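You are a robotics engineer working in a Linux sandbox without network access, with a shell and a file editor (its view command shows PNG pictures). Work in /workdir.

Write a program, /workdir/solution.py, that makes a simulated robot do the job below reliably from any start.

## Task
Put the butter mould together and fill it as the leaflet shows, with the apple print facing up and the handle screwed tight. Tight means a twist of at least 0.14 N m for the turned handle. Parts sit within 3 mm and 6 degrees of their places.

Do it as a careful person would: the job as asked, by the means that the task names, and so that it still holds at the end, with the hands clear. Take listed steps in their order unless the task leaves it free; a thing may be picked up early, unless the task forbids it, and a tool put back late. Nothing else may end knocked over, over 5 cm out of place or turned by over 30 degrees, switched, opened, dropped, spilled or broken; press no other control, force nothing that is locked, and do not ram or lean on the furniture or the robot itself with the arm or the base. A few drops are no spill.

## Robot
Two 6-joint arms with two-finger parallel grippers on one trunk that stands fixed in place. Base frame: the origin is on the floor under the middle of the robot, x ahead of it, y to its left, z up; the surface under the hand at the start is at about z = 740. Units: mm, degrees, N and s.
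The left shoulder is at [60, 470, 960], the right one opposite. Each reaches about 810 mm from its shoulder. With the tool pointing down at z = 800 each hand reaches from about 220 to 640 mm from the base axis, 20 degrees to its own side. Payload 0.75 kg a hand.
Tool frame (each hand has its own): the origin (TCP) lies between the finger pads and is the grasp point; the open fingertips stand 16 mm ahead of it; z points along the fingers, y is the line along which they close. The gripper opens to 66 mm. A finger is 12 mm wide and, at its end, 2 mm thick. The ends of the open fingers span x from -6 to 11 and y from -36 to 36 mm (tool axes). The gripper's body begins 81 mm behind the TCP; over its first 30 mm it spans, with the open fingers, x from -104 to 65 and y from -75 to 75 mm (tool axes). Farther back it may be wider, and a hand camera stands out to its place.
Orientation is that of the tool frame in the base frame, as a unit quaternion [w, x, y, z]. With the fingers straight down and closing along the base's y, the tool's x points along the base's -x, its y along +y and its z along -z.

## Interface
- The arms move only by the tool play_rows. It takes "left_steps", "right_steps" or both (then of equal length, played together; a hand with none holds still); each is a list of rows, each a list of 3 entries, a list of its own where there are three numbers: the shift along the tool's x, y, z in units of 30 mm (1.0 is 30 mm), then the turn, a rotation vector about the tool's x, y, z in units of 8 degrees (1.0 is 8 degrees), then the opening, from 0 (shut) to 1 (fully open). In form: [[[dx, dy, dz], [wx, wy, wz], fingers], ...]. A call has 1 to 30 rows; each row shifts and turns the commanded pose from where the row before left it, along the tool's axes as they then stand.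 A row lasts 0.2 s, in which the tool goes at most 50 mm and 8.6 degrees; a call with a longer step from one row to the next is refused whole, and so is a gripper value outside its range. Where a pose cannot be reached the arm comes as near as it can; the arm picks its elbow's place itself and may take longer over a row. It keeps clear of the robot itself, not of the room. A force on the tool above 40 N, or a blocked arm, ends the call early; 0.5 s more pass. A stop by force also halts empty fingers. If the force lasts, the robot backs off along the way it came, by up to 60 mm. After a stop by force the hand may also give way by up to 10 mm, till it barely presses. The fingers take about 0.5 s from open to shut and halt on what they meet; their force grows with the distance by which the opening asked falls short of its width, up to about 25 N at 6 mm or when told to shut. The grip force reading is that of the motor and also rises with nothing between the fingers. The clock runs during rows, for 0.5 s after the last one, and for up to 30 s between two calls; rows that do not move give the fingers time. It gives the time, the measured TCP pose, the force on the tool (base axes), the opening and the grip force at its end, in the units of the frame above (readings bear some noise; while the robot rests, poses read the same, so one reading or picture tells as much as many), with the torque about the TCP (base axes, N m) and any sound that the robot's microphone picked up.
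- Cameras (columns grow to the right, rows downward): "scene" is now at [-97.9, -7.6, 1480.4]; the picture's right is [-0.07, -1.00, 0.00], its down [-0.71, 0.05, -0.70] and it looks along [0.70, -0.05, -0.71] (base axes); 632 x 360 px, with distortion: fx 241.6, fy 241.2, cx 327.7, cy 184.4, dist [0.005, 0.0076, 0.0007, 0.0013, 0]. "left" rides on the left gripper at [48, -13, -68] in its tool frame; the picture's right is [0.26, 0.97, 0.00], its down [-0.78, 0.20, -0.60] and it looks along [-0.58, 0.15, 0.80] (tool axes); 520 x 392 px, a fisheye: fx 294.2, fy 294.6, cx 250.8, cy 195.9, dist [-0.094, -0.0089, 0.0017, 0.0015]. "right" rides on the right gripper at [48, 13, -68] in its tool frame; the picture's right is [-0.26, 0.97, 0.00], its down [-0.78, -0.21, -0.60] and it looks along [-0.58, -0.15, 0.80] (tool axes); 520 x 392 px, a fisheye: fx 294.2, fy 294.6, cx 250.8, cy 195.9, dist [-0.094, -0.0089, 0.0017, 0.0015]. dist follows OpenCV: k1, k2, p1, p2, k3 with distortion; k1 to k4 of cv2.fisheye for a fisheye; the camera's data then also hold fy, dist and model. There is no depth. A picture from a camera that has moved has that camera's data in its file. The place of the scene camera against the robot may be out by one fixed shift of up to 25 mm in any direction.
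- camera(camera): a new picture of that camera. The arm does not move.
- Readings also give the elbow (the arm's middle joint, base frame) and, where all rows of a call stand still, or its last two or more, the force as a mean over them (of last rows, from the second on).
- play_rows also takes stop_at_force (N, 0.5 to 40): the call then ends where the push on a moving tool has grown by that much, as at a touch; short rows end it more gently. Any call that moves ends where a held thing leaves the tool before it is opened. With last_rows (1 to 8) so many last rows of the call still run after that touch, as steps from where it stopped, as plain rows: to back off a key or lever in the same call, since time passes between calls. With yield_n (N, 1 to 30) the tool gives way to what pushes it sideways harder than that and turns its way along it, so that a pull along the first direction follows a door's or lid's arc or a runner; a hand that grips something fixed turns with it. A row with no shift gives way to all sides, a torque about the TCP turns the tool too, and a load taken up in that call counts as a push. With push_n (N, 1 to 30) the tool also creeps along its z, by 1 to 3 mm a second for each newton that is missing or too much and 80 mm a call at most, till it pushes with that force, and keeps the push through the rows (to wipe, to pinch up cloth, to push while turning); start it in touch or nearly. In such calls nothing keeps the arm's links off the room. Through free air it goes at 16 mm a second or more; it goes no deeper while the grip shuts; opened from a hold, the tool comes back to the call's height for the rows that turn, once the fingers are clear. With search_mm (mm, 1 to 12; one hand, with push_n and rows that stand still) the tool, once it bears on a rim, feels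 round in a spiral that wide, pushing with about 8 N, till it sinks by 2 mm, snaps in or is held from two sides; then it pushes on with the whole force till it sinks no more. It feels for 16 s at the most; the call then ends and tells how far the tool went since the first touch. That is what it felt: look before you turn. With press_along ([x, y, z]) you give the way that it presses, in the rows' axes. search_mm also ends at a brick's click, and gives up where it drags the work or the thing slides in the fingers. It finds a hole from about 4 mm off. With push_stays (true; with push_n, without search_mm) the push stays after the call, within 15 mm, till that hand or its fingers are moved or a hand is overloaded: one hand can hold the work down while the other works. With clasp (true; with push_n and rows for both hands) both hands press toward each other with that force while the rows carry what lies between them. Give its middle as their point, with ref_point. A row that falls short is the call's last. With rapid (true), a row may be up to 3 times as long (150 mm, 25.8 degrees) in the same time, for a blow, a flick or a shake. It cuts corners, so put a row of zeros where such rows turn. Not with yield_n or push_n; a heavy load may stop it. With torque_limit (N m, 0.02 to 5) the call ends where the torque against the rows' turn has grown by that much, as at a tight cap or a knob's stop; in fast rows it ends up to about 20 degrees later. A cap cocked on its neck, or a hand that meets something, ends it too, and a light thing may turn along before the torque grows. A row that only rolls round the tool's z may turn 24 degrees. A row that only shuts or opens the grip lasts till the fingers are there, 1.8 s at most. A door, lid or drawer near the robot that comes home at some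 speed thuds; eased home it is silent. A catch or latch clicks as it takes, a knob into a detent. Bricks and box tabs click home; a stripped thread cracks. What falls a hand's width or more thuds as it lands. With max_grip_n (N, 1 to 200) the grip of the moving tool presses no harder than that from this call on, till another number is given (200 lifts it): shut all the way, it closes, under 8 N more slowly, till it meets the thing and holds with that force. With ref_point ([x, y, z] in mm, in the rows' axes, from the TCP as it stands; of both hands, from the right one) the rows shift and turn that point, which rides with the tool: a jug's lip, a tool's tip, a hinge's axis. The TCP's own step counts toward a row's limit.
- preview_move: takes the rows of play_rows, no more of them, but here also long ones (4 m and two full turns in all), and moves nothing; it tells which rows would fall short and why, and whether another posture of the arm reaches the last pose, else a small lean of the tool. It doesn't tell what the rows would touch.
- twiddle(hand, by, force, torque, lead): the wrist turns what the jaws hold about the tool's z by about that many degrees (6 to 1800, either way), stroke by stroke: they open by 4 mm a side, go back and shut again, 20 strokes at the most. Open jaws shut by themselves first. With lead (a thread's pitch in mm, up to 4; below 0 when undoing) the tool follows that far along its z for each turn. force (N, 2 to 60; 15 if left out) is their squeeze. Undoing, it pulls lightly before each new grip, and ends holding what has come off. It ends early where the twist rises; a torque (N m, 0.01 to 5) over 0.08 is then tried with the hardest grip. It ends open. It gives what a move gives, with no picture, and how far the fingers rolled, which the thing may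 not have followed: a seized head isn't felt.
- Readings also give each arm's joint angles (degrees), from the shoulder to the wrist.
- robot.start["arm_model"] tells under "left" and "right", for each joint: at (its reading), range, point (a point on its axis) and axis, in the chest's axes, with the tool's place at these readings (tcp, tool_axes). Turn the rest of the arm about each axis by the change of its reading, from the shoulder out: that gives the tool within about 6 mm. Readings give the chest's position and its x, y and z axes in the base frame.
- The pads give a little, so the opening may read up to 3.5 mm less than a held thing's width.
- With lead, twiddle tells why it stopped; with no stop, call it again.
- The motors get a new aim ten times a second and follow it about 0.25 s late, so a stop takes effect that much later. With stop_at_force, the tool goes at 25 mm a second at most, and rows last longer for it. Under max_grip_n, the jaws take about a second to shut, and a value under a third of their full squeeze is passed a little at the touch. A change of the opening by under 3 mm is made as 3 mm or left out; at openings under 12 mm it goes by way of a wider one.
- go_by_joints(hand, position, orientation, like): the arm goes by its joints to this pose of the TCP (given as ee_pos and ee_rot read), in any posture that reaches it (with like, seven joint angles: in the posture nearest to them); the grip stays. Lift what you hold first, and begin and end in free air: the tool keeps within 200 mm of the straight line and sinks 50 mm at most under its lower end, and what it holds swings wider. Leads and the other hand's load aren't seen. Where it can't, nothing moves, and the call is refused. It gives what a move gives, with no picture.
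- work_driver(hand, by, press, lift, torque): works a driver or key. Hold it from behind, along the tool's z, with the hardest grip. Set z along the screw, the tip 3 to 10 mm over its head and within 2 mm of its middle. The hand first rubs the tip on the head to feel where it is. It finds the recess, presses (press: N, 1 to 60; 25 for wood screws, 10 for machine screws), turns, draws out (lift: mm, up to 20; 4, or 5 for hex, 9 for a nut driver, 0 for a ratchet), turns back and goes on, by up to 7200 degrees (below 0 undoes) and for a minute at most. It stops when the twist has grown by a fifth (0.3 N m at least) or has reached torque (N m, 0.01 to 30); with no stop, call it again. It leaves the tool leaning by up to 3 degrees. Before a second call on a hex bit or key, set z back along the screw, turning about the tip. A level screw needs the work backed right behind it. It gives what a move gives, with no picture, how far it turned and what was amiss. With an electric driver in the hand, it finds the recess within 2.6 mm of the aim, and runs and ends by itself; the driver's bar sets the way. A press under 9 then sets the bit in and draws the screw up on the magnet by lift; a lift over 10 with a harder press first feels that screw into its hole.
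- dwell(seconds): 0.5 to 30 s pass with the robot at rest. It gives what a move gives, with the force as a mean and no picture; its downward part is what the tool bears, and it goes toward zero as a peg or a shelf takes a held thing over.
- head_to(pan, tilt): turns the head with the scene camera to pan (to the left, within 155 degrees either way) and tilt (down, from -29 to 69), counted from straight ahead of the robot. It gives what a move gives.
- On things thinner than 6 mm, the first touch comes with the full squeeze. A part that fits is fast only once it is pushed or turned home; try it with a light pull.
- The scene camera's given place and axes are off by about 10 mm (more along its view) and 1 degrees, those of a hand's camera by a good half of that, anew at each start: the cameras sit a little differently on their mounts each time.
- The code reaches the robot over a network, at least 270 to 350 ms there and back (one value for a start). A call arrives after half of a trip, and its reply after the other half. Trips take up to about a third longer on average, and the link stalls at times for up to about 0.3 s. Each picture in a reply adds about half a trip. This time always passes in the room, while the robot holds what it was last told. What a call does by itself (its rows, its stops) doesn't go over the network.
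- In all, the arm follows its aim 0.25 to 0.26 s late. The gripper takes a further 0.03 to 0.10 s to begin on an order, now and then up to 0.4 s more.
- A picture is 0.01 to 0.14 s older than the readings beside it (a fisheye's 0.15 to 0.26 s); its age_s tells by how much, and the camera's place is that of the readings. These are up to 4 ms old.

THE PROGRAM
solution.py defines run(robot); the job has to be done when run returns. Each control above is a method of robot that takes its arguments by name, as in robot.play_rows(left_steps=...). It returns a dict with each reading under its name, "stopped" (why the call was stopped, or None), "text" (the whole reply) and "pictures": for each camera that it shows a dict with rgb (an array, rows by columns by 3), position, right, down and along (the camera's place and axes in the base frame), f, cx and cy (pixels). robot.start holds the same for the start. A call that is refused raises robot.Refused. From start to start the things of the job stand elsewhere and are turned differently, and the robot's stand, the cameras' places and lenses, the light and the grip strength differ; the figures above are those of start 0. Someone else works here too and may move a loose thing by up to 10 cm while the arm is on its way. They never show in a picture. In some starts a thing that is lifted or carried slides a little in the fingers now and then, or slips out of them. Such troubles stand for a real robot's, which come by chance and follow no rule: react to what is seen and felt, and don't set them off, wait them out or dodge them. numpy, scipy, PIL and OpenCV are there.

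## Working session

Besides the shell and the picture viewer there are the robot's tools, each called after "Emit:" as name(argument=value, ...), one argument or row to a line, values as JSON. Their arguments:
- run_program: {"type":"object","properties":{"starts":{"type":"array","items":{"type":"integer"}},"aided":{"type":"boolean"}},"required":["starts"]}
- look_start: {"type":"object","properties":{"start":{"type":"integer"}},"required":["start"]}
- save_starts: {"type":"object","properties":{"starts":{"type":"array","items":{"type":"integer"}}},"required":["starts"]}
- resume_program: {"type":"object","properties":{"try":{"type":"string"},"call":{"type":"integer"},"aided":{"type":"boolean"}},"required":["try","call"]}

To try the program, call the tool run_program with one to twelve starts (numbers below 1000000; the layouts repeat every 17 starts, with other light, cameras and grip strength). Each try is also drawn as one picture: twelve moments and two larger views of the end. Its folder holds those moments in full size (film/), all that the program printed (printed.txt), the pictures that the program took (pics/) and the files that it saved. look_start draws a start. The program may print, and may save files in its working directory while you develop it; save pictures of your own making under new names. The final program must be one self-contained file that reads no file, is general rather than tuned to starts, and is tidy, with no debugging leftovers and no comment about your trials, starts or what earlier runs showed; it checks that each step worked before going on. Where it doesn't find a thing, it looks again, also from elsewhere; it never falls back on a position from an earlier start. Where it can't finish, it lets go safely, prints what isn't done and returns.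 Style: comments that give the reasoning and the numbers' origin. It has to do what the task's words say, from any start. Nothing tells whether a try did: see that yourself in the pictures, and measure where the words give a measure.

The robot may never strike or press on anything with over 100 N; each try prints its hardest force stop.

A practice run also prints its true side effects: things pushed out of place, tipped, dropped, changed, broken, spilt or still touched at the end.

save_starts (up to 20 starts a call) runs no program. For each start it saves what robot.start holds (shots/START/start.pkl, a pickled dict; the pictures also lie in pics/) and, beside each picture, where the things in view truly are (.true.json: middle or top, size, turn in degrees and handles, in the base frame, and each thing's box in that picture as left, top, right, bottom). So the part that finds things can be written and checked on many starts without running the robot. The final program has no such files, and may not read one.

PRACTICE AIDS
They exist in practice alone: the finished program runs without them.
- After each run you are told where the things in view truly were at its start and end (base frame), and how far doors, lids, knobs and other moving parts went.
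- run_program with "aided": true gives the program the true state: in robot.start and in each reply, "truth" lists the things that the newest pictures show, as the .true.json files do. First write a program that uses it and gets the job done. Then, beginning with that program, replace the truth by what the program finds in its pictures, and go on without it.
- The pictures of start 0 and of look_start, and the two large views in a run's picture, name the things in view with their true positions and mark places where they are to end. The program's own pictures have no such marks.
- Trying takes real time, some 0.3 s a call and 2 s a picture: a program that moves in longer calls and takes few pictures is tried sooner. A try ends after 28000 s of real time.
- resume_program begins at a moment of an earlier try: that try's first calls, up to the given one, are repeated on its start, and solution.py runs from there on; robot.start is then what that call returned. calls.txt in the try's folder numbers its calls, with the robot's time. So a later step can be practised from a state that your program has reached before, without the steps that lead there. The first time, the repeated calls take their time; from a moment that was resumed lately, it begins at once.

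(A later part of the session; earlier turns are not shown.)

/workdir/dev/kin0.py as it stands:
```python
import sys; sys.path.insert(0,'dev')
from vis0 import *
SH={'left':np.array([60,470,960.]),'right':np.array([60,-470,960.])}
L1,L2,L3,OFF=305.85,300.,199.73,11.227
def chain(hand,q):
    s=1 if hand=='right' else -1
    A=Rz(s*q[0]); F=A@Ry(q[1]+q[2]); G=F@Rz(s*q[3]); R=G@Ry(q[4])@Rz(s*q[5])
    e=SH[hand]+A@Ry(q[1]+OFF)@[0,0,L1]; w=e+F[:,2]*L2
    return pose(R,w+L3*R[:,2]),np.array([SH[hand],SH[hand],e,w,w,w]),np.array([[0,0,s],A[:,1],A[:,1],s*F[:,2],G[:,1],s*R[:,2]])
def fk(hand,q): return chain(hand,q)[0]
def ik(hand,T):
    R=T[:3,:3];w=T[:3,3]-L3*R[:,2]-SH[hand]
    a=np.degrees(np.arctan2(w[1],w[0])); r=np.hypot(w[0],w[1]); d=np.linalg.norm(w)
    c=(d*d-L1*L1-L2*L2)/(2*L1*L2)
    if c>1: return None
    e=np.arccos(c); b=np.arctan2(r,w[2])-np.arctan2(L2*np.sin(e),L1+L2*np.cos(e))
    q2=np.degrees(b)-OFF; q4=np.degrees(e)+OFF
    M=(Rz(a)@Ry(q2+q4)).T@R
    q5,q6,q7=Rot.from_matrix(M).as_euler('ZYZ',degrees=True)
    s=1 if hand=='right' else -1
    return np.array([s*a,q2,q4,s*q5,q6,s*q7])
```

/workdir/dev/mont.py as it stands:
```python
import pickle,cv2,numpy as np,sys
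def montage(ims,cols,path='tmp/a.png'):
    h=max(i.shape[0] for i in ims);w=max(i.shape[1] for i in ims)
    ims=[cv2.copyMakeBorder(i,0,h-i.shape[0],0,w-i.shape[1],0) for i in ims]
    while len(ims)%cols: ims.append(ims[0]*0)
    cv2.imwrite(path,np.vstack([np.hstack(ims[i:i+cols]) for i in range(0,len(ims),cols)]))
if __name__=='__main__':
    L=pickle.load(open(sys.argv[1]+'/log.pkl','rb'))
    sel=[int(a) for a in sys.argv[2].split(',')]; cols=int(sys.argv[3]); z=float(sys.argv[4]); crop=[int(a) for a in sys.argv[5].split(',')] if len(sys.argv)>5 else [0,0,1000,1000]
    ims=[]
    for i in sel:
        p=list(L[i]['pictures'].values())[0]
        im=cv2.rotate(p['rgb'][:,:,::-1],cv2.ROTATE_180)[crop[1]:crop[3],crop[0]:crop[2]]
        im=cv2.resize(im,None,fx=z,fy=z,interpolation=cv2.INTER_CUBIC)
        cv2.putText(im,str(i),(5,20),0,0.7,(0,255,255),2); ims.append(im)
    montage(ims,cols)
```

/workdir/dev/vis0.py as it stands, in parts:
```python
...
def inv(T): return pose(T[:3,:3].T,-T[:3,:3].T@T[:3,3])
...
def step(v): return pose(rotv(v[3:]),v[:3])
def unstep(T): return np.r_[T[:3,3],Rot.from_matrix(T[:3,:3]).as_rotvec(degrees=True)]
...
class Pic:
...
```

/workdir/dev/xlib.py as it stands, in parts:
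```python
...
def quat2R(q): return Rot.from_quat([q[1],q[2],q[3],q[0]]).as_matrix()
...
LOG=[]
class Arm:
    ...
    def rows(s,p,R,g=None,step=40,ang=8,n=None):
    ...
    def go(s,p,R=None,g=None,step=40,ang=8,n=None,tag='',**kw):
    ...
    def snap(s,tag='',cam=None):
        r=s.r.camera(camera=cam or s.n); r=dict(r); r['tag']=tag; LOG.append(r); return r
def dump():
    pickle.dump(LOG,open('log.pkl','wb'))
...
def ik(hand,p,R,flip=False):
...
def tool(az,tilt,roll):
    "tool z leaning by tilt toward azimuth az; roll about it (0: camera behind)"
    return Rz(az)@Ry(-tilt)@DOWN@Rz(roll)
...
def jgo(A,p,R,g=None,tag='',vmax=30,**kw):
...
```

```bash
cd /workdir; cat > dev/k2.py <<'EOF'
import sys; sys.path.insert(0,'dev')
from kin0 import *
from scipy.optimize import least_squares
np.set_printoptions(suppress=True,linewidth=150)
L=pickle.load(open('runs/005_start13/log.pkl','rb'));C,TH,T,d,use=pickle.load(open('tmp/ba13.pkl','rb'))
for h in('right','left'):
    I=[i for i in use if h in L[i]['pictures']]
    Q=np.array([np.delete(L[i]['state'][h+'_joint angles'],2) for i in I]);Tn=[Pic(L[i]['pictures'][h]).T for i in I]
    def res(x):
        out=[]
        for q,t,i in zip(Q,Tn,I):
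            P=fk(h,q+x[:6])@inv(fk(h,q))@t@step(x[6:12])
            out.append(np.r_[C[i][:3,3]-P[:3,3],unstep(C[i]@inv(P))[3:]])
        return np.array(out)
    r=least_squares(lambda x:np.r_[(res(x)*[1,1,1,3,3,3]).ravel(),x[:9]*.1,x[9:]*2],np.zeros(12),loss='soft_l1',f_scale=.5);print(r.x.round(2))
    for q,t,i,e in zip(Q,Tn,I,res(r.x)):
        f=lambda dq:(lambda P:np.r_[C[i][:3,3]-P[:3,3],3*unstep(C[i]@inv(P))[3:]])(fk(h,q+r.x[:6]+dq)@inv(fk(h,q))@t@step(r.x[6:12]))
        dq=least_squares(lambda x:np.r_[f(x),x*.3],np.zeros(6)).x
        print(i,q.round(0),e.round(1),dq.round(1))
EOF
python dev/k2.py
```

```text
[ 0.61  0.12  0.14 -1.25 -0.76 -2.31 -1.65  2.7  -4.93  0.12 -0.05 -0.04]
0 [ 33.  54.  40.   0.  76. 144.] [-0.9 -0.5  0.1 -0.  -0.2 -0. ] [ 0.  -0.5  0.9 -0.2 -0.6  0.1]
1 [ 35.  54.  41.   0.  80. 102.] [-0.7 -0.8  1.   0.2 -0.   0. ] [-0.1 -0.5  0.8  0.2 -0.4 -0.1]
2 [33. 43. 64.  0. 74.  9.] [ 0.1  0.6 -0.4 -0.1 -0.1 -0.1] [ 0.1  0.1 -0.1 -0.1 -0.1  0.2]
3 [ 29.  43.  64.   0.  75. -40.] [-0.   0.6  0.3 -0.1  0.  -0.1] [ 0.1  0.1 -0.2 -0.1  0.2  0.2]
4 [ 26.  49.  51.   0.  80. -88.] [-0.5 -0.1 -1.1  0.1 -0.1 -0. ] [ 0.  -0.1  0.5  0.  -0.4  0. ]
5 [ 27.  26. 103.   0.  51. 129.] [-0.2  0.7 -0.3  0.1  0.  -0.1] [ 0.1  0.1  0.   0.1 -0.1  0. ]
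6 [ 28.  24. 108.   1.  49.  86.] [-2.1 -3.4  0.7  2.  -0.9 -0. ] [-0.7 -0.9  1.8  1.7 -2.6 -1.8]
7 [ 28.  20. 114.   1.  47.  39.] [-0.6  0.9 -0.2  0.  -0.1 -0. ] [ 0.2 -0.   0.1 -0.  -0.1  0.2]
8 [ 21.  20. 115.   0.  46. -57.] [ 0.7  0.3 -0.1 -0.1  0.   0.1] [ 0.   0.1 -0.2 -0.1  0.1  0. ]
9 [  19.   22.  110.    1.   48. -104.] [-0.3  0.4 -0.4  0.  -0.1  0.1] [ 0.1 -0.   0.1 -0.1 -0.2  0.1]
10 [  20.   25.  104.    0.   51. -148.] [-0.3  0.1 -0.5  0.2 -0.2  0. ] [-0.  -0.   0.2  0.2 -0.4 -0.2]
11 [ 32.  55.  39.  -0.  66. 143.] [-0.  -0.3 -0.3 -0.1 -0.1 -0.1] [ 0.  -0.1  0.2 -0.2 -0.2  0.2]
12 [ 35.  55.  39.  -1.  70. 102.] [ 0.3 -0.6  0.7  0.1  0.  -0.2] [-0.1 -0.2  0.2  0.1 -0.1  0.1]
13 [32. 58. 34.  0. 88.  8.] [-0.5 -0.1 -0.5 -0.1 -0.2 -0. ] [ 0.1 -0.3  0.7 -0.2 -0.5  0.1]
14 [ 28.  58.  33.   0.  89. -40.] [-0.6 -0.  -0.1 -0.1 -0.1 -0.1] [ 0.  -0.2  0.4 -0.1 -0.2  0.2]
15 [ 26.  61.  27.   1.  87. -88.] [-0.7 -0.3 -0.6  0.  -0.1  0. ] [ 0.  -0.4  1.  -0.  -0.6  0. ]
16 [ 20.  57.  44.   0.  74. 137.] [-0.2  0.4 -1.5 -0.3  0.3  0.2] [ 0.1  0.4 -0.5 -0.2  0.5 -0.1]
17 [22. 58. 41.  0. 80. 94.] [-1.1  0.  -0.4 -0.2 -0.3 -0. ] [ 0.1 -0.4  0.9 -0.3 -0.6  0.2]
18 [20. 48. 63.  0. 69.  1.] [ 2.6 -0.3  1.2 -0.1  1.3  0.3] [-0.2  1.1 -2.1  0.3  2.2 -0.6]
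19 [ 18.  48.  62.   0.  70. -46.] [ 0.1 -0.4 -0.  -0.1  0.   0.1] [-0.   0.  -0.  -0.1  0.  -0. ]
20 [ 16.  53.  52.   0.  75. -93.] [-0.1 -0.4 -0.  -0.1  0.1 -0. ] [-0.   0.  -0.  -0.1  0.1  0. ]
22 [ 63.  37.  83.  -0.  60. 129.] [ 0.9  2.4  1.1 -0.   0.5  0.1] [-0.1  0.4 -1.   0.5  0.8 -0.4]
23 [65. 34. 90. -0. 57. 86.] [-0.6  3.   2.6 -0.   0.4 -0. ] [ 0.1  0.2 -0.9  0.4  0.8 -0.1]
24 [ 62.  28. 100.  -0.  52.  -8.] [0.5 2.1 1.  0.1 0.3 0. ] [ 0.   0.2 -0.6  0.3  0.4 -0.2]
25 [ 58.  28.  98.  -0.  54. -56.] [-0.2 -3.5  1.9  0.3  0.2  0.3] [-0.3 -0.8  0.9  0.4 -0.2 -0.8]
26 [  57.   31.   92.   -0.   56. -102.] [ 3.2  3.   2.1 -0.4  0.7  0.5] [-0.2  0.6 -1.6  0.5  1.7 -1.1]
27 [ 20.  43.  71.   1.  66. 158.] [ 0.2 -0.7 -0.1  0.3  0.1 -0.1] [-0.1  0.   0.   0.3 -0.  -0.2]
28 [ 23.  42.  75.   1.  63. 116.] [ 0.6  0.4 -0.6 -0.1  0.4 -0. ] [-0.   0.3 -0.5  0.1  0.5  0. ]
29 [24. 38. 83.  1. 60. 72.] [-0.3 -2.7  1.9  1.6 -0.3 -0.1] [-0.6 -0.7  1.1  1.5 -1.3 -1.3]
30 [ 20.  33.  92.   0.  56. -22.] [-0.3 -0.1 -0.7  0.  -0.2  0. ] [ 0.  -0.   0.2 -0.  -0.3  0. ]
31 [ 17.  34.  89.   0.  57. -70.] [-0.2  0.1 -0.2 -0.  -0.1  0. ] [ 0.  -0.   0.1 -0.1 -0.2  0.1]
32 [  16.   38.   82.    0.   60. -116.] [ 0.4 -0.2 -0.2  0.   0.1 -0. ] [-0.   0.1 -0.2  0.   0.1 -0. ]
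[-0.24 -0.19  0.28  0.91 -0.5  -0.12  0.57  0.39 -5.23  0.21  0.25  0.19]
33 [  35.   61.   32.    2.   67. -151.] [-0.5  0.2  0.2 -0.  -0.   0. ] [ 0.  -0.3  0.5 -0.  -0.3  0. ]
34 [  34.   59.   41.    2.   67. -108.] [-0.4  0.1  0.7  0.1 -0.1  0. ] [ 0.  -0.1  0.2 -0.2 -0.   0.1]
35 [ 36.  62.  31.   1.  82. -61.] [-0.5  0.2  0.8  0.1 -0.1 -0. ] [ 0.  -0.3  0.4 -0.1 -0.1  0. ]
36 [43. 56. 47. -0. 69. 36.] [-1.2 -0.1  0.  -0.  -0.2  0. ] [ 0.1 -0.3  0.6 -0.1 -0.4  0.1]
37 [44. 59. 38. -1. 69. 83.] [-1.7  0.9  0.2 -0.2 -0.3  0. ] [ 0.1 -0.9  1.8 -0.1 -1.1  0.1]
38 [ 42.  63.  29.  -1.  68. 126.] [-1.   1.   0.6 -0.3 -0.2  0. ] [-0.  -0.9  1.8  0.1 -1.1 -0. ]
39 [  49.   40.   79.    0.   60. -126.] [-0.8 -0.6  0.4 -0.2 -0.2 -0.1] [ 0.1 -0.2  0.2 -0.1 -0.3  0.1]
40 [ 49.  37.  87.   0.  56. -81.] [-0.3 -0.4 -0.5 -0.2 -0.  -0.1] [ 0.  -0.   0.1  0.1 -0.3 -0.1]
41 [ 51.  34.  92.  -0.  54. -34.] [-0.2  0.1 -0.4 -0.3 -0.1 -0.1] [-0.  -0.1  0.2  0.2 -0.4 -0.2]
42 [56. 36. 86.  0. 57. 61.] [-0.5 -0.3  0.2 -0.1 -0.1  0. ] [ 0.1 -0.1  0.1 -0.  -0.1  0.1]
43 [ 56.  41.  78.   0.  61. 105.] [-0.4 -0.6 -0.2  0.  -0.1  0.1] [ 0.1  0.  -0.  -0.1 -0.   0.2]
44 [ 54.  44.  72.  -0.  64. 148.] [-0.8 -0.3  0.3 -0.  -0.1 -0. ] [ 0.1 -0.1  0.1 -0.1 -0.1  0.1]
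45 [  14.   38.   65.    1.   77. -170.] [ 0.3  0.9 -0.7 -0.1  0.   0. ] [-0.1  0.1  0.   0.1 -0.1 -0.1]
46 [ 10.  24.  92.   1.  66. -85.] [-0.   0.5 -0.  -0.  -0.1  0. ] [-0.1 -0.1  0.1 -0.  -0.1 -0.1]
47 [ 14.  18. 100.   1.  63. -35.] [0.2 0.2 0.1 0.  0.1 0. ] [-0.   0.1 -0.1  0.   0.1 -0. ]
48 [ 21.  18. 100.   1.  63.  17.] [ 0.3  0.6  0.4 -0.1  0.1 -0.1] [-0.1  0.  -0.1  0.1  0.2 -0.2]
49 [ 23.  33.  74.   1.  73. 109.] [-0.   0.4  0.1 -0.   0.1  0. ] [-0.1 -0.   0.   0.1  0.  -0. ]
50 [ 19.  39.  64.   1.  78. 149.] [ 0.3  0.2 -0.9 -0.   0.1 -0. ] [-0.   0.1 -0.   0.1 -0.  -0.1]
51 [  13.   54.   34.    1.   91. -171.] [-0.3  1.1 -1.1 -0.1  0.1  0.1] [-0.1 -0.2  0.5  0.1 -0.3  0. ]
52 [ 10.  34.  74.   1.  73. -85.] [-0.   0.4 -1.1  0.   0.2 -0.1] [-0.   0.1  0.  -0.   0.  -0.1]
53 [ 13.  28.  85.   1.  69. -36.] [-0.1  0.2  0.2  0.1 -0.  -0. ] [ 0.  -0.1  0.  -0.1 -0.   0. ]
54 [19. 28. 85.  1. 69. 15.] [-0.4  0.2 -0.   0.1 -0.1 -0.1] [ 0.  -0.1  0.2 -0.1 -0.1 -0. ]
55 [ 22.  46.  51.   1.  83. 107.] [ 0.   0.4 -0.2 -0.1  0.1  0. ] [-0.1 -0.   0.1  0.1 -0.  -0. ]
56 [ 18.  57.  30.   1.  93. 149.] [-0.3 -0.1 -0.7  0.   0.  -0. ] [ 0.  -0.1  0.3 -0.  -0.2 -0. ]
57 [ 16.  17. 118.   1.  44. -91.] [ 0.2 -0.1 -0.  -0.   0.1  0. ] [-0.   0.1 -0.1  0.1  0.1 -0. ]
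58 [ 18.  16. 123.   1.  42. -44.] [ 0.2 -0.2 -0.2 -0.   0.1  0. ] [-0.   0.1 -0.1  0.1  0.1 -0.1]
59 [ 23.  16. 123.   1.  42.   6.] [ 0.2 -0.2  0.1  0.   0.  -0. ] [ 0.   0.  -0.1 -0.   0.1  0. ]
60 [ 25.  20. 114.   1.  46.  99.] [ 0.1  0.   0.1 -0.  -0.1  0. ] [ 0.  -0.   0.  -0.  -0.1  0.1]
61 [ 23.  23. 109.   1.  48. 141.] [ 3.7  0.2 -1.2  0.   1.2  0.3] [-0.3  0.9 -1.4  0.5  1.6 -0.4]
```

```bash
cd /workdir; cat dev/xlib.py > solution.py; cat >> solution.py <<'EOF'
def run(robot):
    H={'right':Arm(robot,'right'),'left':Arm(robot,'left')}
    for h,s in (('left',1),('right',-1)):
        A=H[h]; jgo(A,[330,s*660,880],tool(s*60,0,0))
        for g in (1,.75,.5,.3,.15,0,1):
            r=A.go(A.p,g=g,n=4,tag='g'); A.snap(g); LOG[-1]['state']=r
    A=H['right']; rec=[]
    def mv(q,n=1):
        r=A.r.play_rows(right_steps=A.rows(*fk('right',q),n=n))
        rec.append((q.copy(),r)); return r
    for p in ([380,-30,900],[330,-250,900]):
        jgo(A,p,tool(40,0,0)); q0=ik('right',A.p,A.R)
        for k in range(3):
            r=robot.dwell(seconds=0.5); print(r['right_ee_pos'],r['right_joint angles'])
        for j in (0,1,3,4,5,6):
            a=.25 if j<4 else .5
            out=[]
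            for d in list(range(1,8))+list(range(6,-8,-1))+list(range(-6,1)):
                q=q0.copy();q[j]+=d*a; r=mv(q)
                out.append(round(ik('right',r['right_ee_pos'],quat2R(r['right_ee_rot']))[j]-q0[j],2))
            print(j,a,' '.join(map(str,out)))
    LOG.append(rec);dump()
EOF
sed -i 's/305.94/305.85/g; s/11\.31/11.227/g; s/199\.7\*/199.73*/g' solution.py dev/xlib.py
```

```text
(no output)
```

Emit:
run_program(
  starts=[13],
)

```text
start 13: the program ran to its end; ended at 428 s after 374 calls; force stops 0; side effects: none; picture: runs/006_start13/film.png
truly, at the start (base frame, mm): mould base middle [568.0, 59.0, 756.0], turned -6.0 degrees; apple print board middle [356.0, 81.0, 746.0], turned -175.0 degrees; grooved side middle [507.0, 331.0, 786.0], turned -94.0 degrees; end board middle [556.0, -173.0, 781.0], turned 24.0 degrees; mould clamp middle [419.0, -312.0, 759.0], turned 78.0 degrees; grooved side middle [562.0, 327.0, 786.0], turned 86.0 degrees; end board middle [604.0, -152.0, 781.0], turned 24.0 degrees; mould clamp middle [600.0, -285.0, 759.0], turned 19.0 degrees; butter block middle [281.0, -69.0, 762.0], turned -110.0 degrees; pressing board middle [402.0, 342.0, 755.0], turned 74.0 degrees; turned handle middle [520.0, -305.0, 757.0], turned -138.0 degrees; butter slate middle [445.0, -170.0, 743.0], turned -90.0 degrees; short rack middle [580.0, -163.0, 750.0], turned -66.0 degrees
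truly, at the end (base frame, mm): mould base middle [568.0, 59.0, 756.0], turned -6.0 degrees; apple print board middle [356.0, 81.0, 746.0], turned -175.0 degrees; grooved side middle [507.0, 331.0, 786.0], turned -94.0 degrees; end board middle [556.0, -173.0, 781.0], turned 24.0 degrees; mould clamp middle [419.0, -312.0, 759.0], turned 78.0 degrees; grooved side middle [562.0, 327.0, 786.0], turned 86.0 degrees; end board middle [604.0, -152.0, 781.0], turned 24.0 degrees; mould clamp middle [600.0, -285.0, 759.0], turned 19.0 degrees; butter block middle [281.0, -69.0, 762.0], turned -110.0 degrees; pressing board middle [402.0, 342.0, 755.0], turned 74.0 degrees; turned handle middle [520.0, -305.0, 757.0], turned -138.0 degrees; butter slate middle [445.0, -170.0, 743.0], turned -90.0 degrees; short rack middle [580.0, -163.0, 750.0], turned -66.0 degrees; long rack middle [535.0, 329.0, 750.0], turned -94.0 degrees
 F [6.5, -4.2, -0.7] w 65.8 None []
right  t 52.7 cmd [380. -30. 900.] err [-0.8 -1.2  0.2] [ 0.3 -0.1 -0.2] F [-8.9, -13.1, -2.3] 65.8
[379.3, -31.1, 900.3] [53.9, 41.9, 0.0, 56.4, 0.1, 81.4, 14.1]
[379.4, -31.0, 900.4] [53.9, 41.9, 0.0, 56.3, 0.1, 81.4, 14.1]
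[379.5, -31.0, 900.4] [53.9, 42.0, 0.0, 56.3, 0.1, 81.4, 14.1]
0 0.25 -0.05 0.26 0.53 0.81 1.02 1.36 1.59 1.61 1.44 1.21 0.94 0.62 0.43 0.17 -0.0 -0.21 -0.46 -0.73 -1.03 -1.35 -1.55 -1.56 -1.37 -1.11 -0.88 -0.66 -0.36 -0.09
1 0.25 0.31 0.28 0.3 1.14 1.19 1.26 2.06 2.05 2.12 2.04 2.06 2.04 2.05 1.5 1.42 1.24 1.0 0.99 0.79 0.26 0.03 -0.01 -0.16 -0.11 -0.13 -0.1 -0.2 -0.15
3 0.25 0.64 0.69 0.74 1.24 1.44 1.56 1.57 1.66 1.41 1.22 1.2 0.34 0.73 0.34 -0.85 -0.42 -0.77 -1.57 -1.18 -1.5 -1.64 -1.81 -1.62 -1.24 -0.95 -0.46 -0.47 -0.4
4 0.5 0.26 0.74 0.99 1.38 2.21 2.89 2.95 2.95 2.7 1.93 1.61 1.09 0.68 0.35 -0.51 -0.86 -1.18 -1.6 -2.34 -2.66 -3.18 -3.18 -2.63 -2.57 -1.6 -1.15 -0.74 -0.25
5 0.5 0.28 0.94 1.04 1.82 2.09 2.88 3.5 3.52 2.68 2.46 2.15 1.67 1.05 0.52 0.06 -0.35 -1.21 -1.49 -2.1 -2.69 -3.28 -3.28 -2.9 -2.51 -2.2 -1.33 -0.66 -0.06
6 0.5 0.46 1.04 1.37 1.83 1.96 2.84 3.3 3.3 2.83 2.25 1.95 1.29 1.03 0.03 -0.39 -0.58 -1.24 -1.83 -2.21 -2.67 -2.83 -2.83 -2.54 -2.09 -1.85 -1.58 -0.75 -0.29
right  t 243.3 cmd [ 330. -250.  900.] err [-0.2  1.3 -3.8] [-0.3  0.6  0.2] F [8.4, 6.1, -0.5] 65.8
[329.5, -248.9, 896.1] [39.3, 6.7, 0.0, 114.4, 0.0, 59.6, -0.9]
[329.5, -249.0, 896.1] [39.3, 6.7, 0.0, 114.5, 0.1, 59.6, -0.9]
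[329.4, -249.1, 896.1] [39.3, 6.7, 0.0, 114.5, 0.1, 59.5, -0.9]
0 0.25 0.27 0.43 0.64 0.94 1.18 1.49 1.72 1.72 1.61 1.4 1.13 0.92 0.61 0.43 0.16 -0.03 -0.33 -0.59 -0.77 -1.15 -1.41 -1.49 -1.47 -1.27 -0.94 -0.75 -0.44 -0.13
1 0.25 0.2 0.21 0.26 0.45 0.53 0.8 1.08 1.09 1.09 1.09 1.09 1.08 0.75 0.74 0.42 0.2 0.1 -0.27 -0.34 -0.58 -0.86 -0.98 -0.99 -1.05 -1.01 -1.03 -1.02 -0.54
3 0.25 0.27 0.37 0.54 0.84 1.12 1.49 1.58 1.61 1.55 1.53 1.15 0.72 0.73 0.68 0.22 -0.12 -0.31 -0.3 -0.61 -0.63 -1.11 -1.1 -1.15 -1.04 -0.86 -0.78 -0.26 -0.12
4 0.5 0.5 0.67 1.51 1.8 2.39 3.07 3.41 3.11 2.86 2.56 2.15 1.56 1.01 0.59 -0.38 -0.26 -0.97 -1.4 -2.19 -2.49 -3.21 -3.04 -2.32 -2.32 -1.48 -0.76 -0.76 -0.17
5 0.5 -0.11 0.48 1.09 1.82 1.95 2.69 3.24 3.26 2.4 2.18 1.54 1.2 0.86 0.28 -0.42 -0.88 -1.39 -1.77 -2.4 -2.76 -3.74 -3.8 -2.88 -2.06 -1.77 -1.68 -0.79 -0.56
6 0.5 0.32 0.46 1.07 1.69 2.41 2.41 3.13 3.14 2.55 2.08 1.45 1.5 0.44 -0.07 -0.43 -0.9 -1.38 -1.98 -2.48 -2.94 -3.55 -2.79 -2.64 -2.49 -1.77 -1.64 -0.86 -0.38
```

```bash
cd /workdir; python - <<'EOF'
import sys; sys.path.insert(0,'dev')
from xlib import *
np.set_printoptions(suppress=True,linewidth=170,precision=2)
L=pickle.load(open('runs/006_start13/log.pkl','rb'));rec=L[-1]
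for k,(q,r) in enumerate(rec[:112]):
    if k<20 or 28<=k<44 or 56<=k<76 or 84<=k<96:
        p,R=fk('right',q); m=ik('right',r['right_ee_pos'],quat2R(r['right_ee_rot']))
        print(k,r['clock'],np.delete(m-q,2),np.array(r['right_ee_pos'])-p,r['right_force'])
EOF
python dev/mont.py runs/006_start13 0,2,4,5,7,9,11,12 4 0.9
```

```text
0 57.8 [-0.3  -0.22  0.29  0.1  -0.13 -0.05] [ 1.72 -1.89  0.6 ] [-9.7, -13.3, -1.1]
1 58.9 [-0.24 -0.23  0.3   0.1  -0.14 -0.1 ] [ 1.25 -1.58  0.6 ] [-7.8, -11.5, -1.7]
2 60.0 [-0.22 -0.23  0.32  0.1  -0.16 -0.08] [ 1.09 -1.45  0.5 ] [-8.4, -12.0, -1.1]
3 61.2 [-0.19 -0.26  0.28  0.1  -0.09  0.05] [ 0.83 -1.32  1.  ] [-9.5, -13.0, -1.9]
4 62.2 [-0.23 -0.08 -0.03 -0.    0.11  0.06] [ 1.67 -1.38  0.9 ] [-4.3, -6.4, 0.2]
5 63.3 [-0.14  0.   -0.17 -0.    0.17 -0.  ] [ 1.13 -0.63  0.9 ] [-8.9, -13.9, -2.1]
6 64.4 [-0.16 -0.   -0.13 -0.    0.13  0.01] [ 1.29 -0.77  0.7 ] [-6.4, -8.3, -0.8]
7 65.4 [ 0.11 -0.04 -0.21 -0.07  0.16  0.04] [-0.47  0.77  1.5 ] [-10.3, -13.2, -0.6]
8 66.5 [ 0.19 -0.07 -0.17 -0.07  0.14 -0.03] [-1.13  1.12  1.5 ] [-7.5, -8.8, -0.6]
9 67.6 [ 0.21 -0.02 -0.27 -0.07  0.2  -0.  ] [-1.17  1.38  1.6 ] [-2.9, -3.7, 1.3]
10 68.7 [ 0.19  0.06 -0.4  -0.16  0.31  0.1 ] [-0.71  1.15  1.5 ] [-3.3, -5.2, 0.3]
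11 69.8 [ 0.12  0.03 -0.33 -0.07  0.2  -0.09] [-0.35  1.02  1.4 ] [-3.0, -3.9, 1.8]
12 70.8 [ 0.18 -0.04 -0.15 -0.06  0.1  -0.06] [-0.98  1.11  1.2 ] [-7.8, -10.0, 0.8]
13 71.9 [ 0.17  0.15 -0.49 -0.16  0.31 -0.05] [-0.4  1.3  1.1] [-2.9, -4.1, 0.9]
14 72.9 [ 0.25  0.08 -0.34 -0.16  0.23  0.03] [-1.12  1.5   1.  ] [-7.6, -9.5, -0.3]
15 74.1 [ 0.29  0.07 -0.34 -0.06  0.17  0.03] [-1.63  2.11  1.1 ] [-7.9, -9.7, -0.5]
16 75.1 [ 0.29  0.17 -0.52 -0.16  0.32  0.04] [-1.23  2.03  1.1 ] [-3.1, -3.9, 1.1]
17 76.2 [ 0.27  0.19 -0.52 -0.16  0.3   0.03] [-1.03  1.95  0.9 ] [-5.2, -7.7, 0.3]
18 77.3 [ 0.22  0.22 -0.57 -0.16  0.32 -0.01] [-0.62  1.79  0.9 ] [-4.3, -4.9, 0.0]
19 78.4 [ 0.15  0.16 -0.47 -0.16  0.28 -0.01] [-0.21  1.23  0.9 ] [-6.6, -6.5, -0.8]
28 88.2 [-0.08  0.06 -0.63 -0.16  0.29  0.21] [1.96 0.52 2.67] [-2.0, -3.6, 1.4]
29 89.2 [-0.04 -0.22 -0.53 -0.26  0.29  0.26] [1.92 0.44 4.85] [-1.2, -0.1, 3.4]
30 90.3 [-0.09 -0.45 -0.3  -0.16 -0.03  0.2 ] [2.29 0.67 5.82] [1.6, 0.9, 3.9]
31 91.3 [-0.09  0.14 -0.62 -0.19  0.44  0.21] [ 1.76 -0.09  1.89] [-9.9, -13.5, -1.8]
32 92.4 [-0.04 -0.06 -0.65 -0.25  0.33  0.26] [2.05 0.66 3.95] [0.5, 1.4, 4.2]
33 93.4 [-0.06 -0.24 -0.61 -0.25  0.21  0.21] [2.43 0.92 5.42] [-0.9, -2.1, 2.3]
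34 94.5 [-0.1   0.31 -0.84 -0.12  0.66  0.15] [ 1.63 -0.01  1.39] [-8.8, -13.6, -0.9]
35 95.7 [-0.09  0.55 -0.85 -0.02  0.61  0.14] [ 1.23  0.12 -0.88] [-6.6, -9.7, -0.9]
36 96.8 [-0.08  0.87 -0.95 -0.09  0.55  0.17] [ 1.45  0.26 -3.35] [7.0, 10.0, 0.6]
37 97.8 [-0.07  1.04 -0.81 -0.09  0.49  0.17] [ 1.06 -0.19 -5.71] [-1.5, -2.5, -2.4]
38 98.9 [-0.07  1.31 -0.62 -0.18  0.35  0.07] [ 0.99 -0.93 -9.18] [10.5, 14.3, 0.6]
39 99.9 [-0.06  1.54 -0.49 -0.28  0.3   0.11] [  0.72  -1.56 -12.05] [11.8, 15.8, -1.7]
40 101.0 [-0.09  1.8  -0.58 -0.15  0.57  0.16] [  0.16  -2.18 -14.03] [1.8, 2.5, -5.7]
41 102.1 [-0.04  1.5  -0.33 -0.25  0.11  0.22] [  0.6  -1.3 -12.5] [12.7, 16.6, -0.7]
42 103.2 [-0.06  1.67 -0.26 -0.18  0.21  0.2 ] [  0.05  -1.91 -14.47] [1.6, 2.3, -5.0]
43 104.3 [-0.06  1.74 -0.36 -0.09  0.42  0.18] [ -0.4   -2.01 -14.65] [7.6, 9.4, -3.1]
56 118.3 [ 0.   -0.13  0.39 -0.13 -0.29  0.25] [ 0.02 -0.65 -0.81] [5.3, 7.4, 3.1]
57 119.4 [-0.   -0.15  0.19 -0.13 -0.32  0.25] [0.64 0.11 0.38] [-2.4, -3.4, 1.3]
58 120.5 [-0.02 -0.17 -0.01 -0.06 -0.25  0.22] [0.97 0.67 1.67] [-1.3, -2.7, 1.2]
59 121.6 [-0.02 -0.07  0.24 -0.09 -0.27  0.23] [ 0.4  -0.27 -0.55] [-4.0, -3.9, -1.1]
60 122.6 [-0.04 -0.13  0.19 -0.03 -0.33  0.2 ] [0.63 0.1  0.23] [3.6, 5.6, 2.7]
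61 123.7 [-0.01 -0.16  0.06 -0.09 -0.1   0.23] [ 0.46 -0.02  1.2 ] [-1.7, -2.6, 1.2]
62 124.8 [-0.01 -0.16 -0.18 -0.09 -0.11  0.23] [1.1  0.85 2.36] [0.4, 1.5, 2.0]
63 125.9 [-0.01 -0.19  0.16 -0.09 -0.17  0.24] [ 0.36 -0.12  0.9 ] [-0.6, 0.0, 2.1]
64 127.0 [-0.03 -0.13  0.16 -0.02  0.12  0.2 ] [-0.27 -1.    0.43] [-8.8, -12.7, -2.6]
65 128.1 [-0.01 -0.1   0.22 -0.09 -0.22  0.13] [ 0.3  -0.27 -0.15] [2.8, 3.6, 2.4]
66 129.2 [-0.02 -0.09  0.45 -0.09 -0.23  0.12] [-0.23 -1.13 -1.53] [-4.3, -7.2, -2.3]
67 130.3 [-0.03 -0.03 -0.16 -0.06  0.42  0.21] [-0.06 -0.89  1.08] [-8.6, -12.9, -2.0]
68 131.3 [-0.03 -0.12  0.48  0.   -0.2   0.2 ] [-0.48 -1.15 -1.41] [1.6, 2.1, 1.1]
69 132.4 [-0.02 -0.13  0.34 -0.03 -0.05  0.21] [-0.4 -1.1 -0.5] [-9.1, -11.3, -2.5]
70 133.5 [-0.04  0.12 -0.6  -0.    0.73  0.19] [ 0.18 -0.35  2.  ] [-9.6, -13.4, -2.1]
71 134.5 [-0.03  0.09  0.08 -0.   -0.09  0.2 ] [ 0.17 -0.29 -1.3 ] [0.2, 0.3, 0.1]
72 135.6 [-0.    0.16 -0.02 -0.    0.2   0.23] [-0.44 -0.63 -1.41] [-8.2, -11.1, -3.3]
73 136.7 [-0.04  0.2  -0.57  0.06  0.64  0.19] [ 0.06 -0.16  1.08] [-8.9, -12.2, -2.6]
74 137.9 [-0.01  0.11  0.07 -0.04 -0.01  0.23] [-0.05 -0.39 -1.44] [6.3, 7.7, 1.3]
75 138.9 [ 0.    0.16  0.   -0.04  0.26  0.24] [-0.54 -0.91 -1.56] [-7.6, -10.4, -2.4]
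84 148.6 [ 0.05  0.22 -0.48 -0.24  0.23  0.28] [0.9  0.58 0.39] [0.1, 0.1, 1.2]
85 149.7 [-0.01  0.23 -0.47 -0.26  0.3   0.16] [ 1.19 -0.03  0.27] [-4.3, -5.5, -0.5]
86 150.8 [ 0.03  0.16 -0.3  -0.51  0.17  0.27] [ 1.48 -0.45  0.03] [1.8, 1.7, 1.7]
87 151.8 [ 0.01  0.19 -0.3  -0.62  0.29  0.2 ] [ 1.68 -1.17 -0.32] [-3.7, -5.6, -1.2]
88 152.9 [-0.01  0.17 -0.32 -0.29  0.33  0.18] [ 0.87 -0.6   0.01] [0.5, -0.3, 2.2]
89 153.9 [-0.03  0.19 -0.35 -0.11  0.31  0.07] [ 0.65 -0.22  0.03] [-1.8, -2.5, 1.0]
90 155.0 [-0.01  0.27 -0.51 -0.55  0.47  0.09] [ 1.74 -1.05 -0.07] [-3.3, -6.7, -0.4]
91 156.2 [-0.01  0.29 -0.55 -0.05  0.49  0.09] [0.35 0.08 0.03] [-5.6, -8.0, -0.8]
92 157.2 [ 0.01  0.27 -0.14  0.2   0.14  0.13] [-0.73  0.3  -1.79] [5.6, 8.7, 1.5]
93 158.3 [ 0.    0.28 -0.12 -0.07  0.21  0.12] [-0.12 -0.57 -2.02] [-5.3, -8.6, -1.2]
94 159.3 [-0.01  0.26 -0.11  0.11  0.16  0.15] [-0.42 -0.15 -1.87] [2.9, 3.9, 1.8]
95 160.4 [ 0.02  0.3  -0.17  0.09  0.23  0.25] [-0.71 -0.03 -2.03] [-0.3, -1.6, -0.4]
```

View /workdir/tmp/a.png

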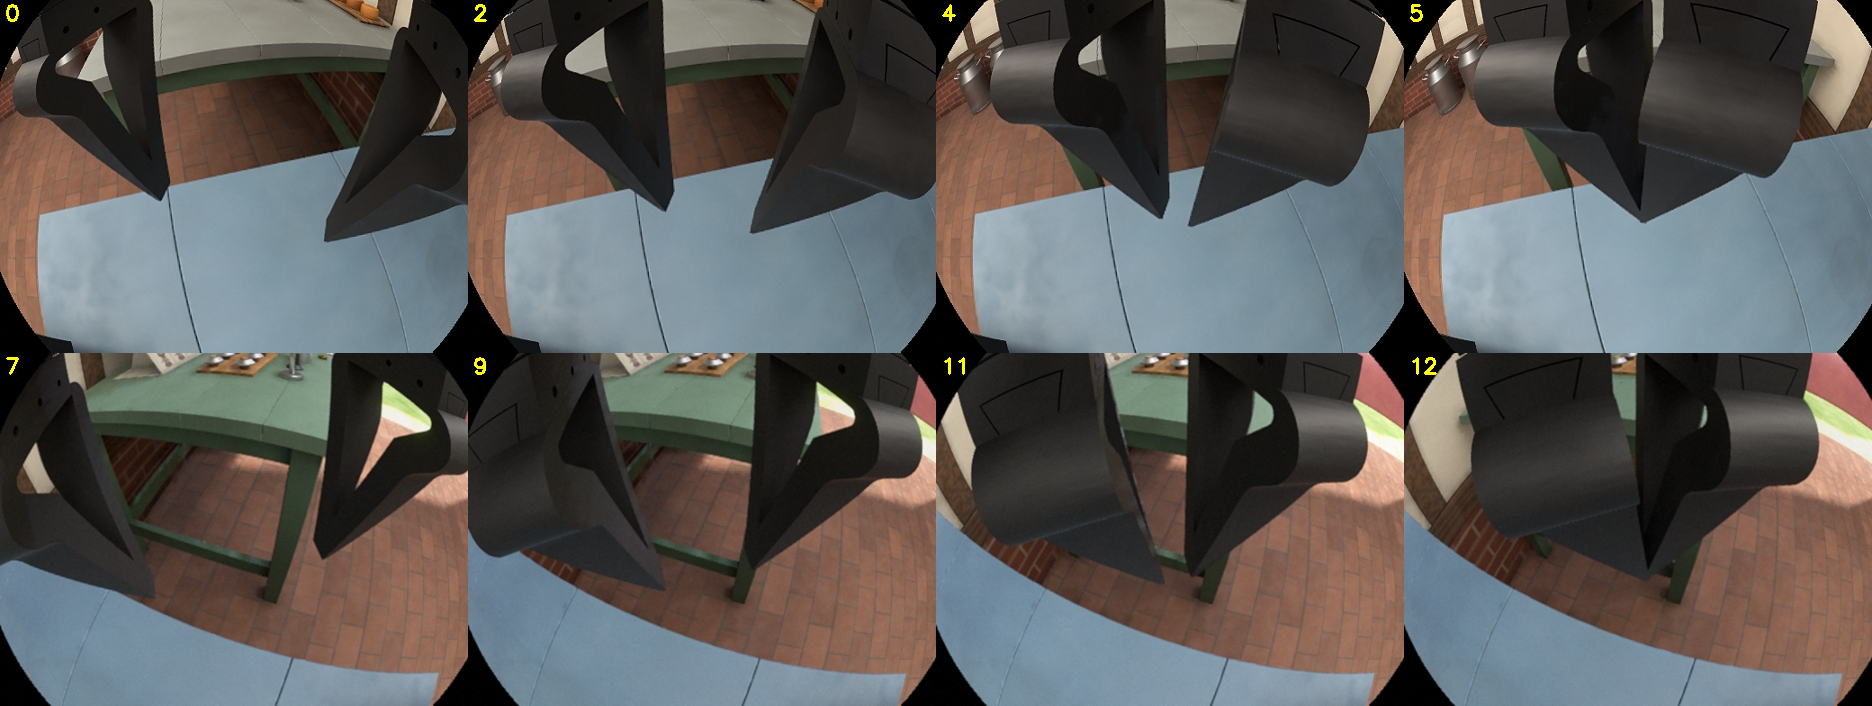

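Emit:
save_starts(
  starts=[101,102,103,104,105,106,107,108,109,110,111,112,113,114,115,116,117,118,119,120],
)

```text
shots/101: start.pkl, pics/000_scene.true.json, pics/000_right.true.json, pics/000_left.true.json
shots/102: start.pkl, pics/000_scene.true.json, pics/000_right.true.json, pics/000_left.true.json
shots/103: start.pkl, pics/000_scene.true.json, pics/000_right.true.json, pics/000_left.true.json
shots/104: start.pkl, pics/000_scene.true.json, pics/000_right.true.json, pics/000_left.true.json
shots/105: start.pkl, pics/000_scene.true.json, pics/000_right.true.json, pics/000_left.true.json
shots/106: start.pkl, pics/000_scene.true.json, pics/000_right.true.json, pics/000_left.true.json
shots/107: start.pkl, pics/000_scene.true.json, pics/000_right.true.json, pics/000_left.true.json
shots/108: start.pkl, pics/000_scene.true.json, pics/000_right.true.json, pics/000_left.true.json
shots/109: start.pkl, pics/000_scene.true.json, pics/000_right.true.json, pics/000_left.true.json
shots/110: start.pkl, pics/000_scene.true.json, pics/000_right.true.json, pics/000_left.true.json
shots/111: start.pkl, pics/000_scene.true.json, pics/000_right.true.json, pics/000_left.true.json
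shots/112: start.pkl, pics/000_scene.true.json, pics/000_right.true.json, pics/000_left.true.json
shots/113: start.pkl, pics/000_scene.true.json, pics/000_right.true.json, pics/000_left.true.json
shots/114: start.pkl, pics/000_scene.true.json, pics/000_right.true.json, pics/000_left.true.json
shots/115: start.pkl, pics/000_scene.true.json, pics/000_right.true.json, pics/000_left.true.json
shots/116: start.pkl, pics/000_scene.true.json, pics/000_right.true.json, pics/000_left.true.json
shots/117: start.pkl, pics/000_scene.true.json, pics/000_right.true.json, pics/000_left.true.json
shots/118: start.pkl, pics/000_scene.true.json, pics/000_right.true.json, pics/000_left.true.json
shots/119: start.pkl, pics/000_scene.true.json, pics/000_right.true.json, pics/000_left.true.json
shots/120: start.pkl, pics/000_scene.true.json, pics/000_right.true.json, pics/000_left.true.json
```

Emit:
save_starts(
  starts=[121,122,123,124,125,126,127,128,129,130,131,132,133,134,135,136,137,138,139,140],
)

```text
shots/121: start.pkl, pics/000_scene.true.json, pics/000_right.true.json, pics/000_left.true.json
shots/122: start.pkl, pics/000_scene.true.json, pics/000_right.true.json, pics/000_left.true.json
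shots/123: start.pkl, pics/000_scene.true.json, pics/000_right.true.json, pics/000_left.true.json
shots/124: start.pkl, pics/000_scene.true.json, pics/000_right.true.json, pics/000_left.true.json
shots/125: start.pkl, pics/000_scene.true.json, pics/000_right.true.json, pics/000_left.true.json
shots/126: start.pkl, pics/000_scene.true.json, pics/000_right.true.json, pics/000_left.true.json
shots/127: start.pkl, pics/000_scene.true.json, pics/000_right.true.json, pics/000_left.true.json
shots/128: start.pkl, pics/000_scene.true.json, pics/000_right.true.json, pics/000_left.true.json
shots/129: start.pkl, pics/000_scene.true.json, pics/000_right.true.json, pics/000_left.true.json
shots/130: start.pkl, pics/000_scene.true.json, pics/000_right.true.json, pics/000_left.true.json
shots/131: start.pkl, pics/000_scene.true.json, pics/000_right.true.json, pics/000_left.true.json
shots/132: start.pkl, pics/000_scene.true.json, pics/000_right.true.json, pics/000_left.true.json
shots/133: start.pkl, pics/000_scene.true.json, pics/000_right.true.json, pics/000_left.true.json
shots/134: start.pkl, pics/000_scene.true.json, pics/000_right.true.json, pics/000_left.true.json
shots/135: start.pkl, pics/000_scene.true.json, pics/000_right.true.json, pics/000_left.true.json
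shots/136: start.pkl, pics/000_scene.true.json, pics/000_right.true.json, pics/000_left.true.json
shots/137: start.pkl, pics/000_scene.true.json, pics/000_right.true.json, pics/000_left.true.json
shots/138: start.pkl, pics/000_scene.true.json, pics/000_right.true.json, pics/000_left.true.json
shots/139: start.pkl, pics/000_scene.true.json, pics/000_right.true.json, pics/000_left.true.json
shots/140: start.pkl, pics/000_scene.true.json, pics/000_right.true.json, pics/000_left.true.json
```

```bash
cd /workdir; python - <<'EOF'
import sys; sys.path.insert(0,'dev')
from vis0 import *; from mont import montage
ims=[]
for s in range(101,141):
    d=pickle.load(open(f'shots/{s}/start.pkl','rb'))
    im=cv2.resize(d['pictures']['left' if s%2 else 'right']['rgb'][:,:,::-1],None,fx=.45,fy=.45,interpolation=cv2.INTER_AREA);cv2.putText(im,str(s),(2,14),0,.5,(0,255,255),1);ims.append(im)
montage(ims,8)
import json
for s in (102,119,136):
    print(s,s%17,[(t['name'][:8],t['centre'][:2],t['yaw']) for t in json.load(open(f'shots/{s}/pics/000_scene.true.json'))['things']][:6])
EOF
```

```text
102 0 [('mould ba', [554.0, -38.0], 99.0), ('apple pr', [392.0, 120.0], 152.0), ('grooved ', [603.0, 261.0], -103.0), ('end boar', [534.0, -257.0], -22.0), ('mould cl', [594.0, -395.0], -104.0), ('grooved ', [658.0, 248.0], 77.0)]
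119 0 [('mould ba', [554.0, -38.0], 99.0), ('apple pr', [392.0, 120.0], 152.0), ('grooved ', [603.0, 261.0], -103.0), ('end boar', [534.0, -257.0], -22.0), ('mould cl', [594.0, -395.0], -104.0), ('grooved ', [658.0, 248.0], 77.0)]
136 0 [('mould ba', [554.0, -38.0], 99.0), ('apple pr', [392.0, 120.0], 152.0), ('grooved ', [603.0, 261.0], -103.0), ('end boar', [534.0, -257.0], -22.0), ('mould cl', [594.0, -395.0], -104.0), ('grooved ', [658.0, 248.0], 77.0)]
```

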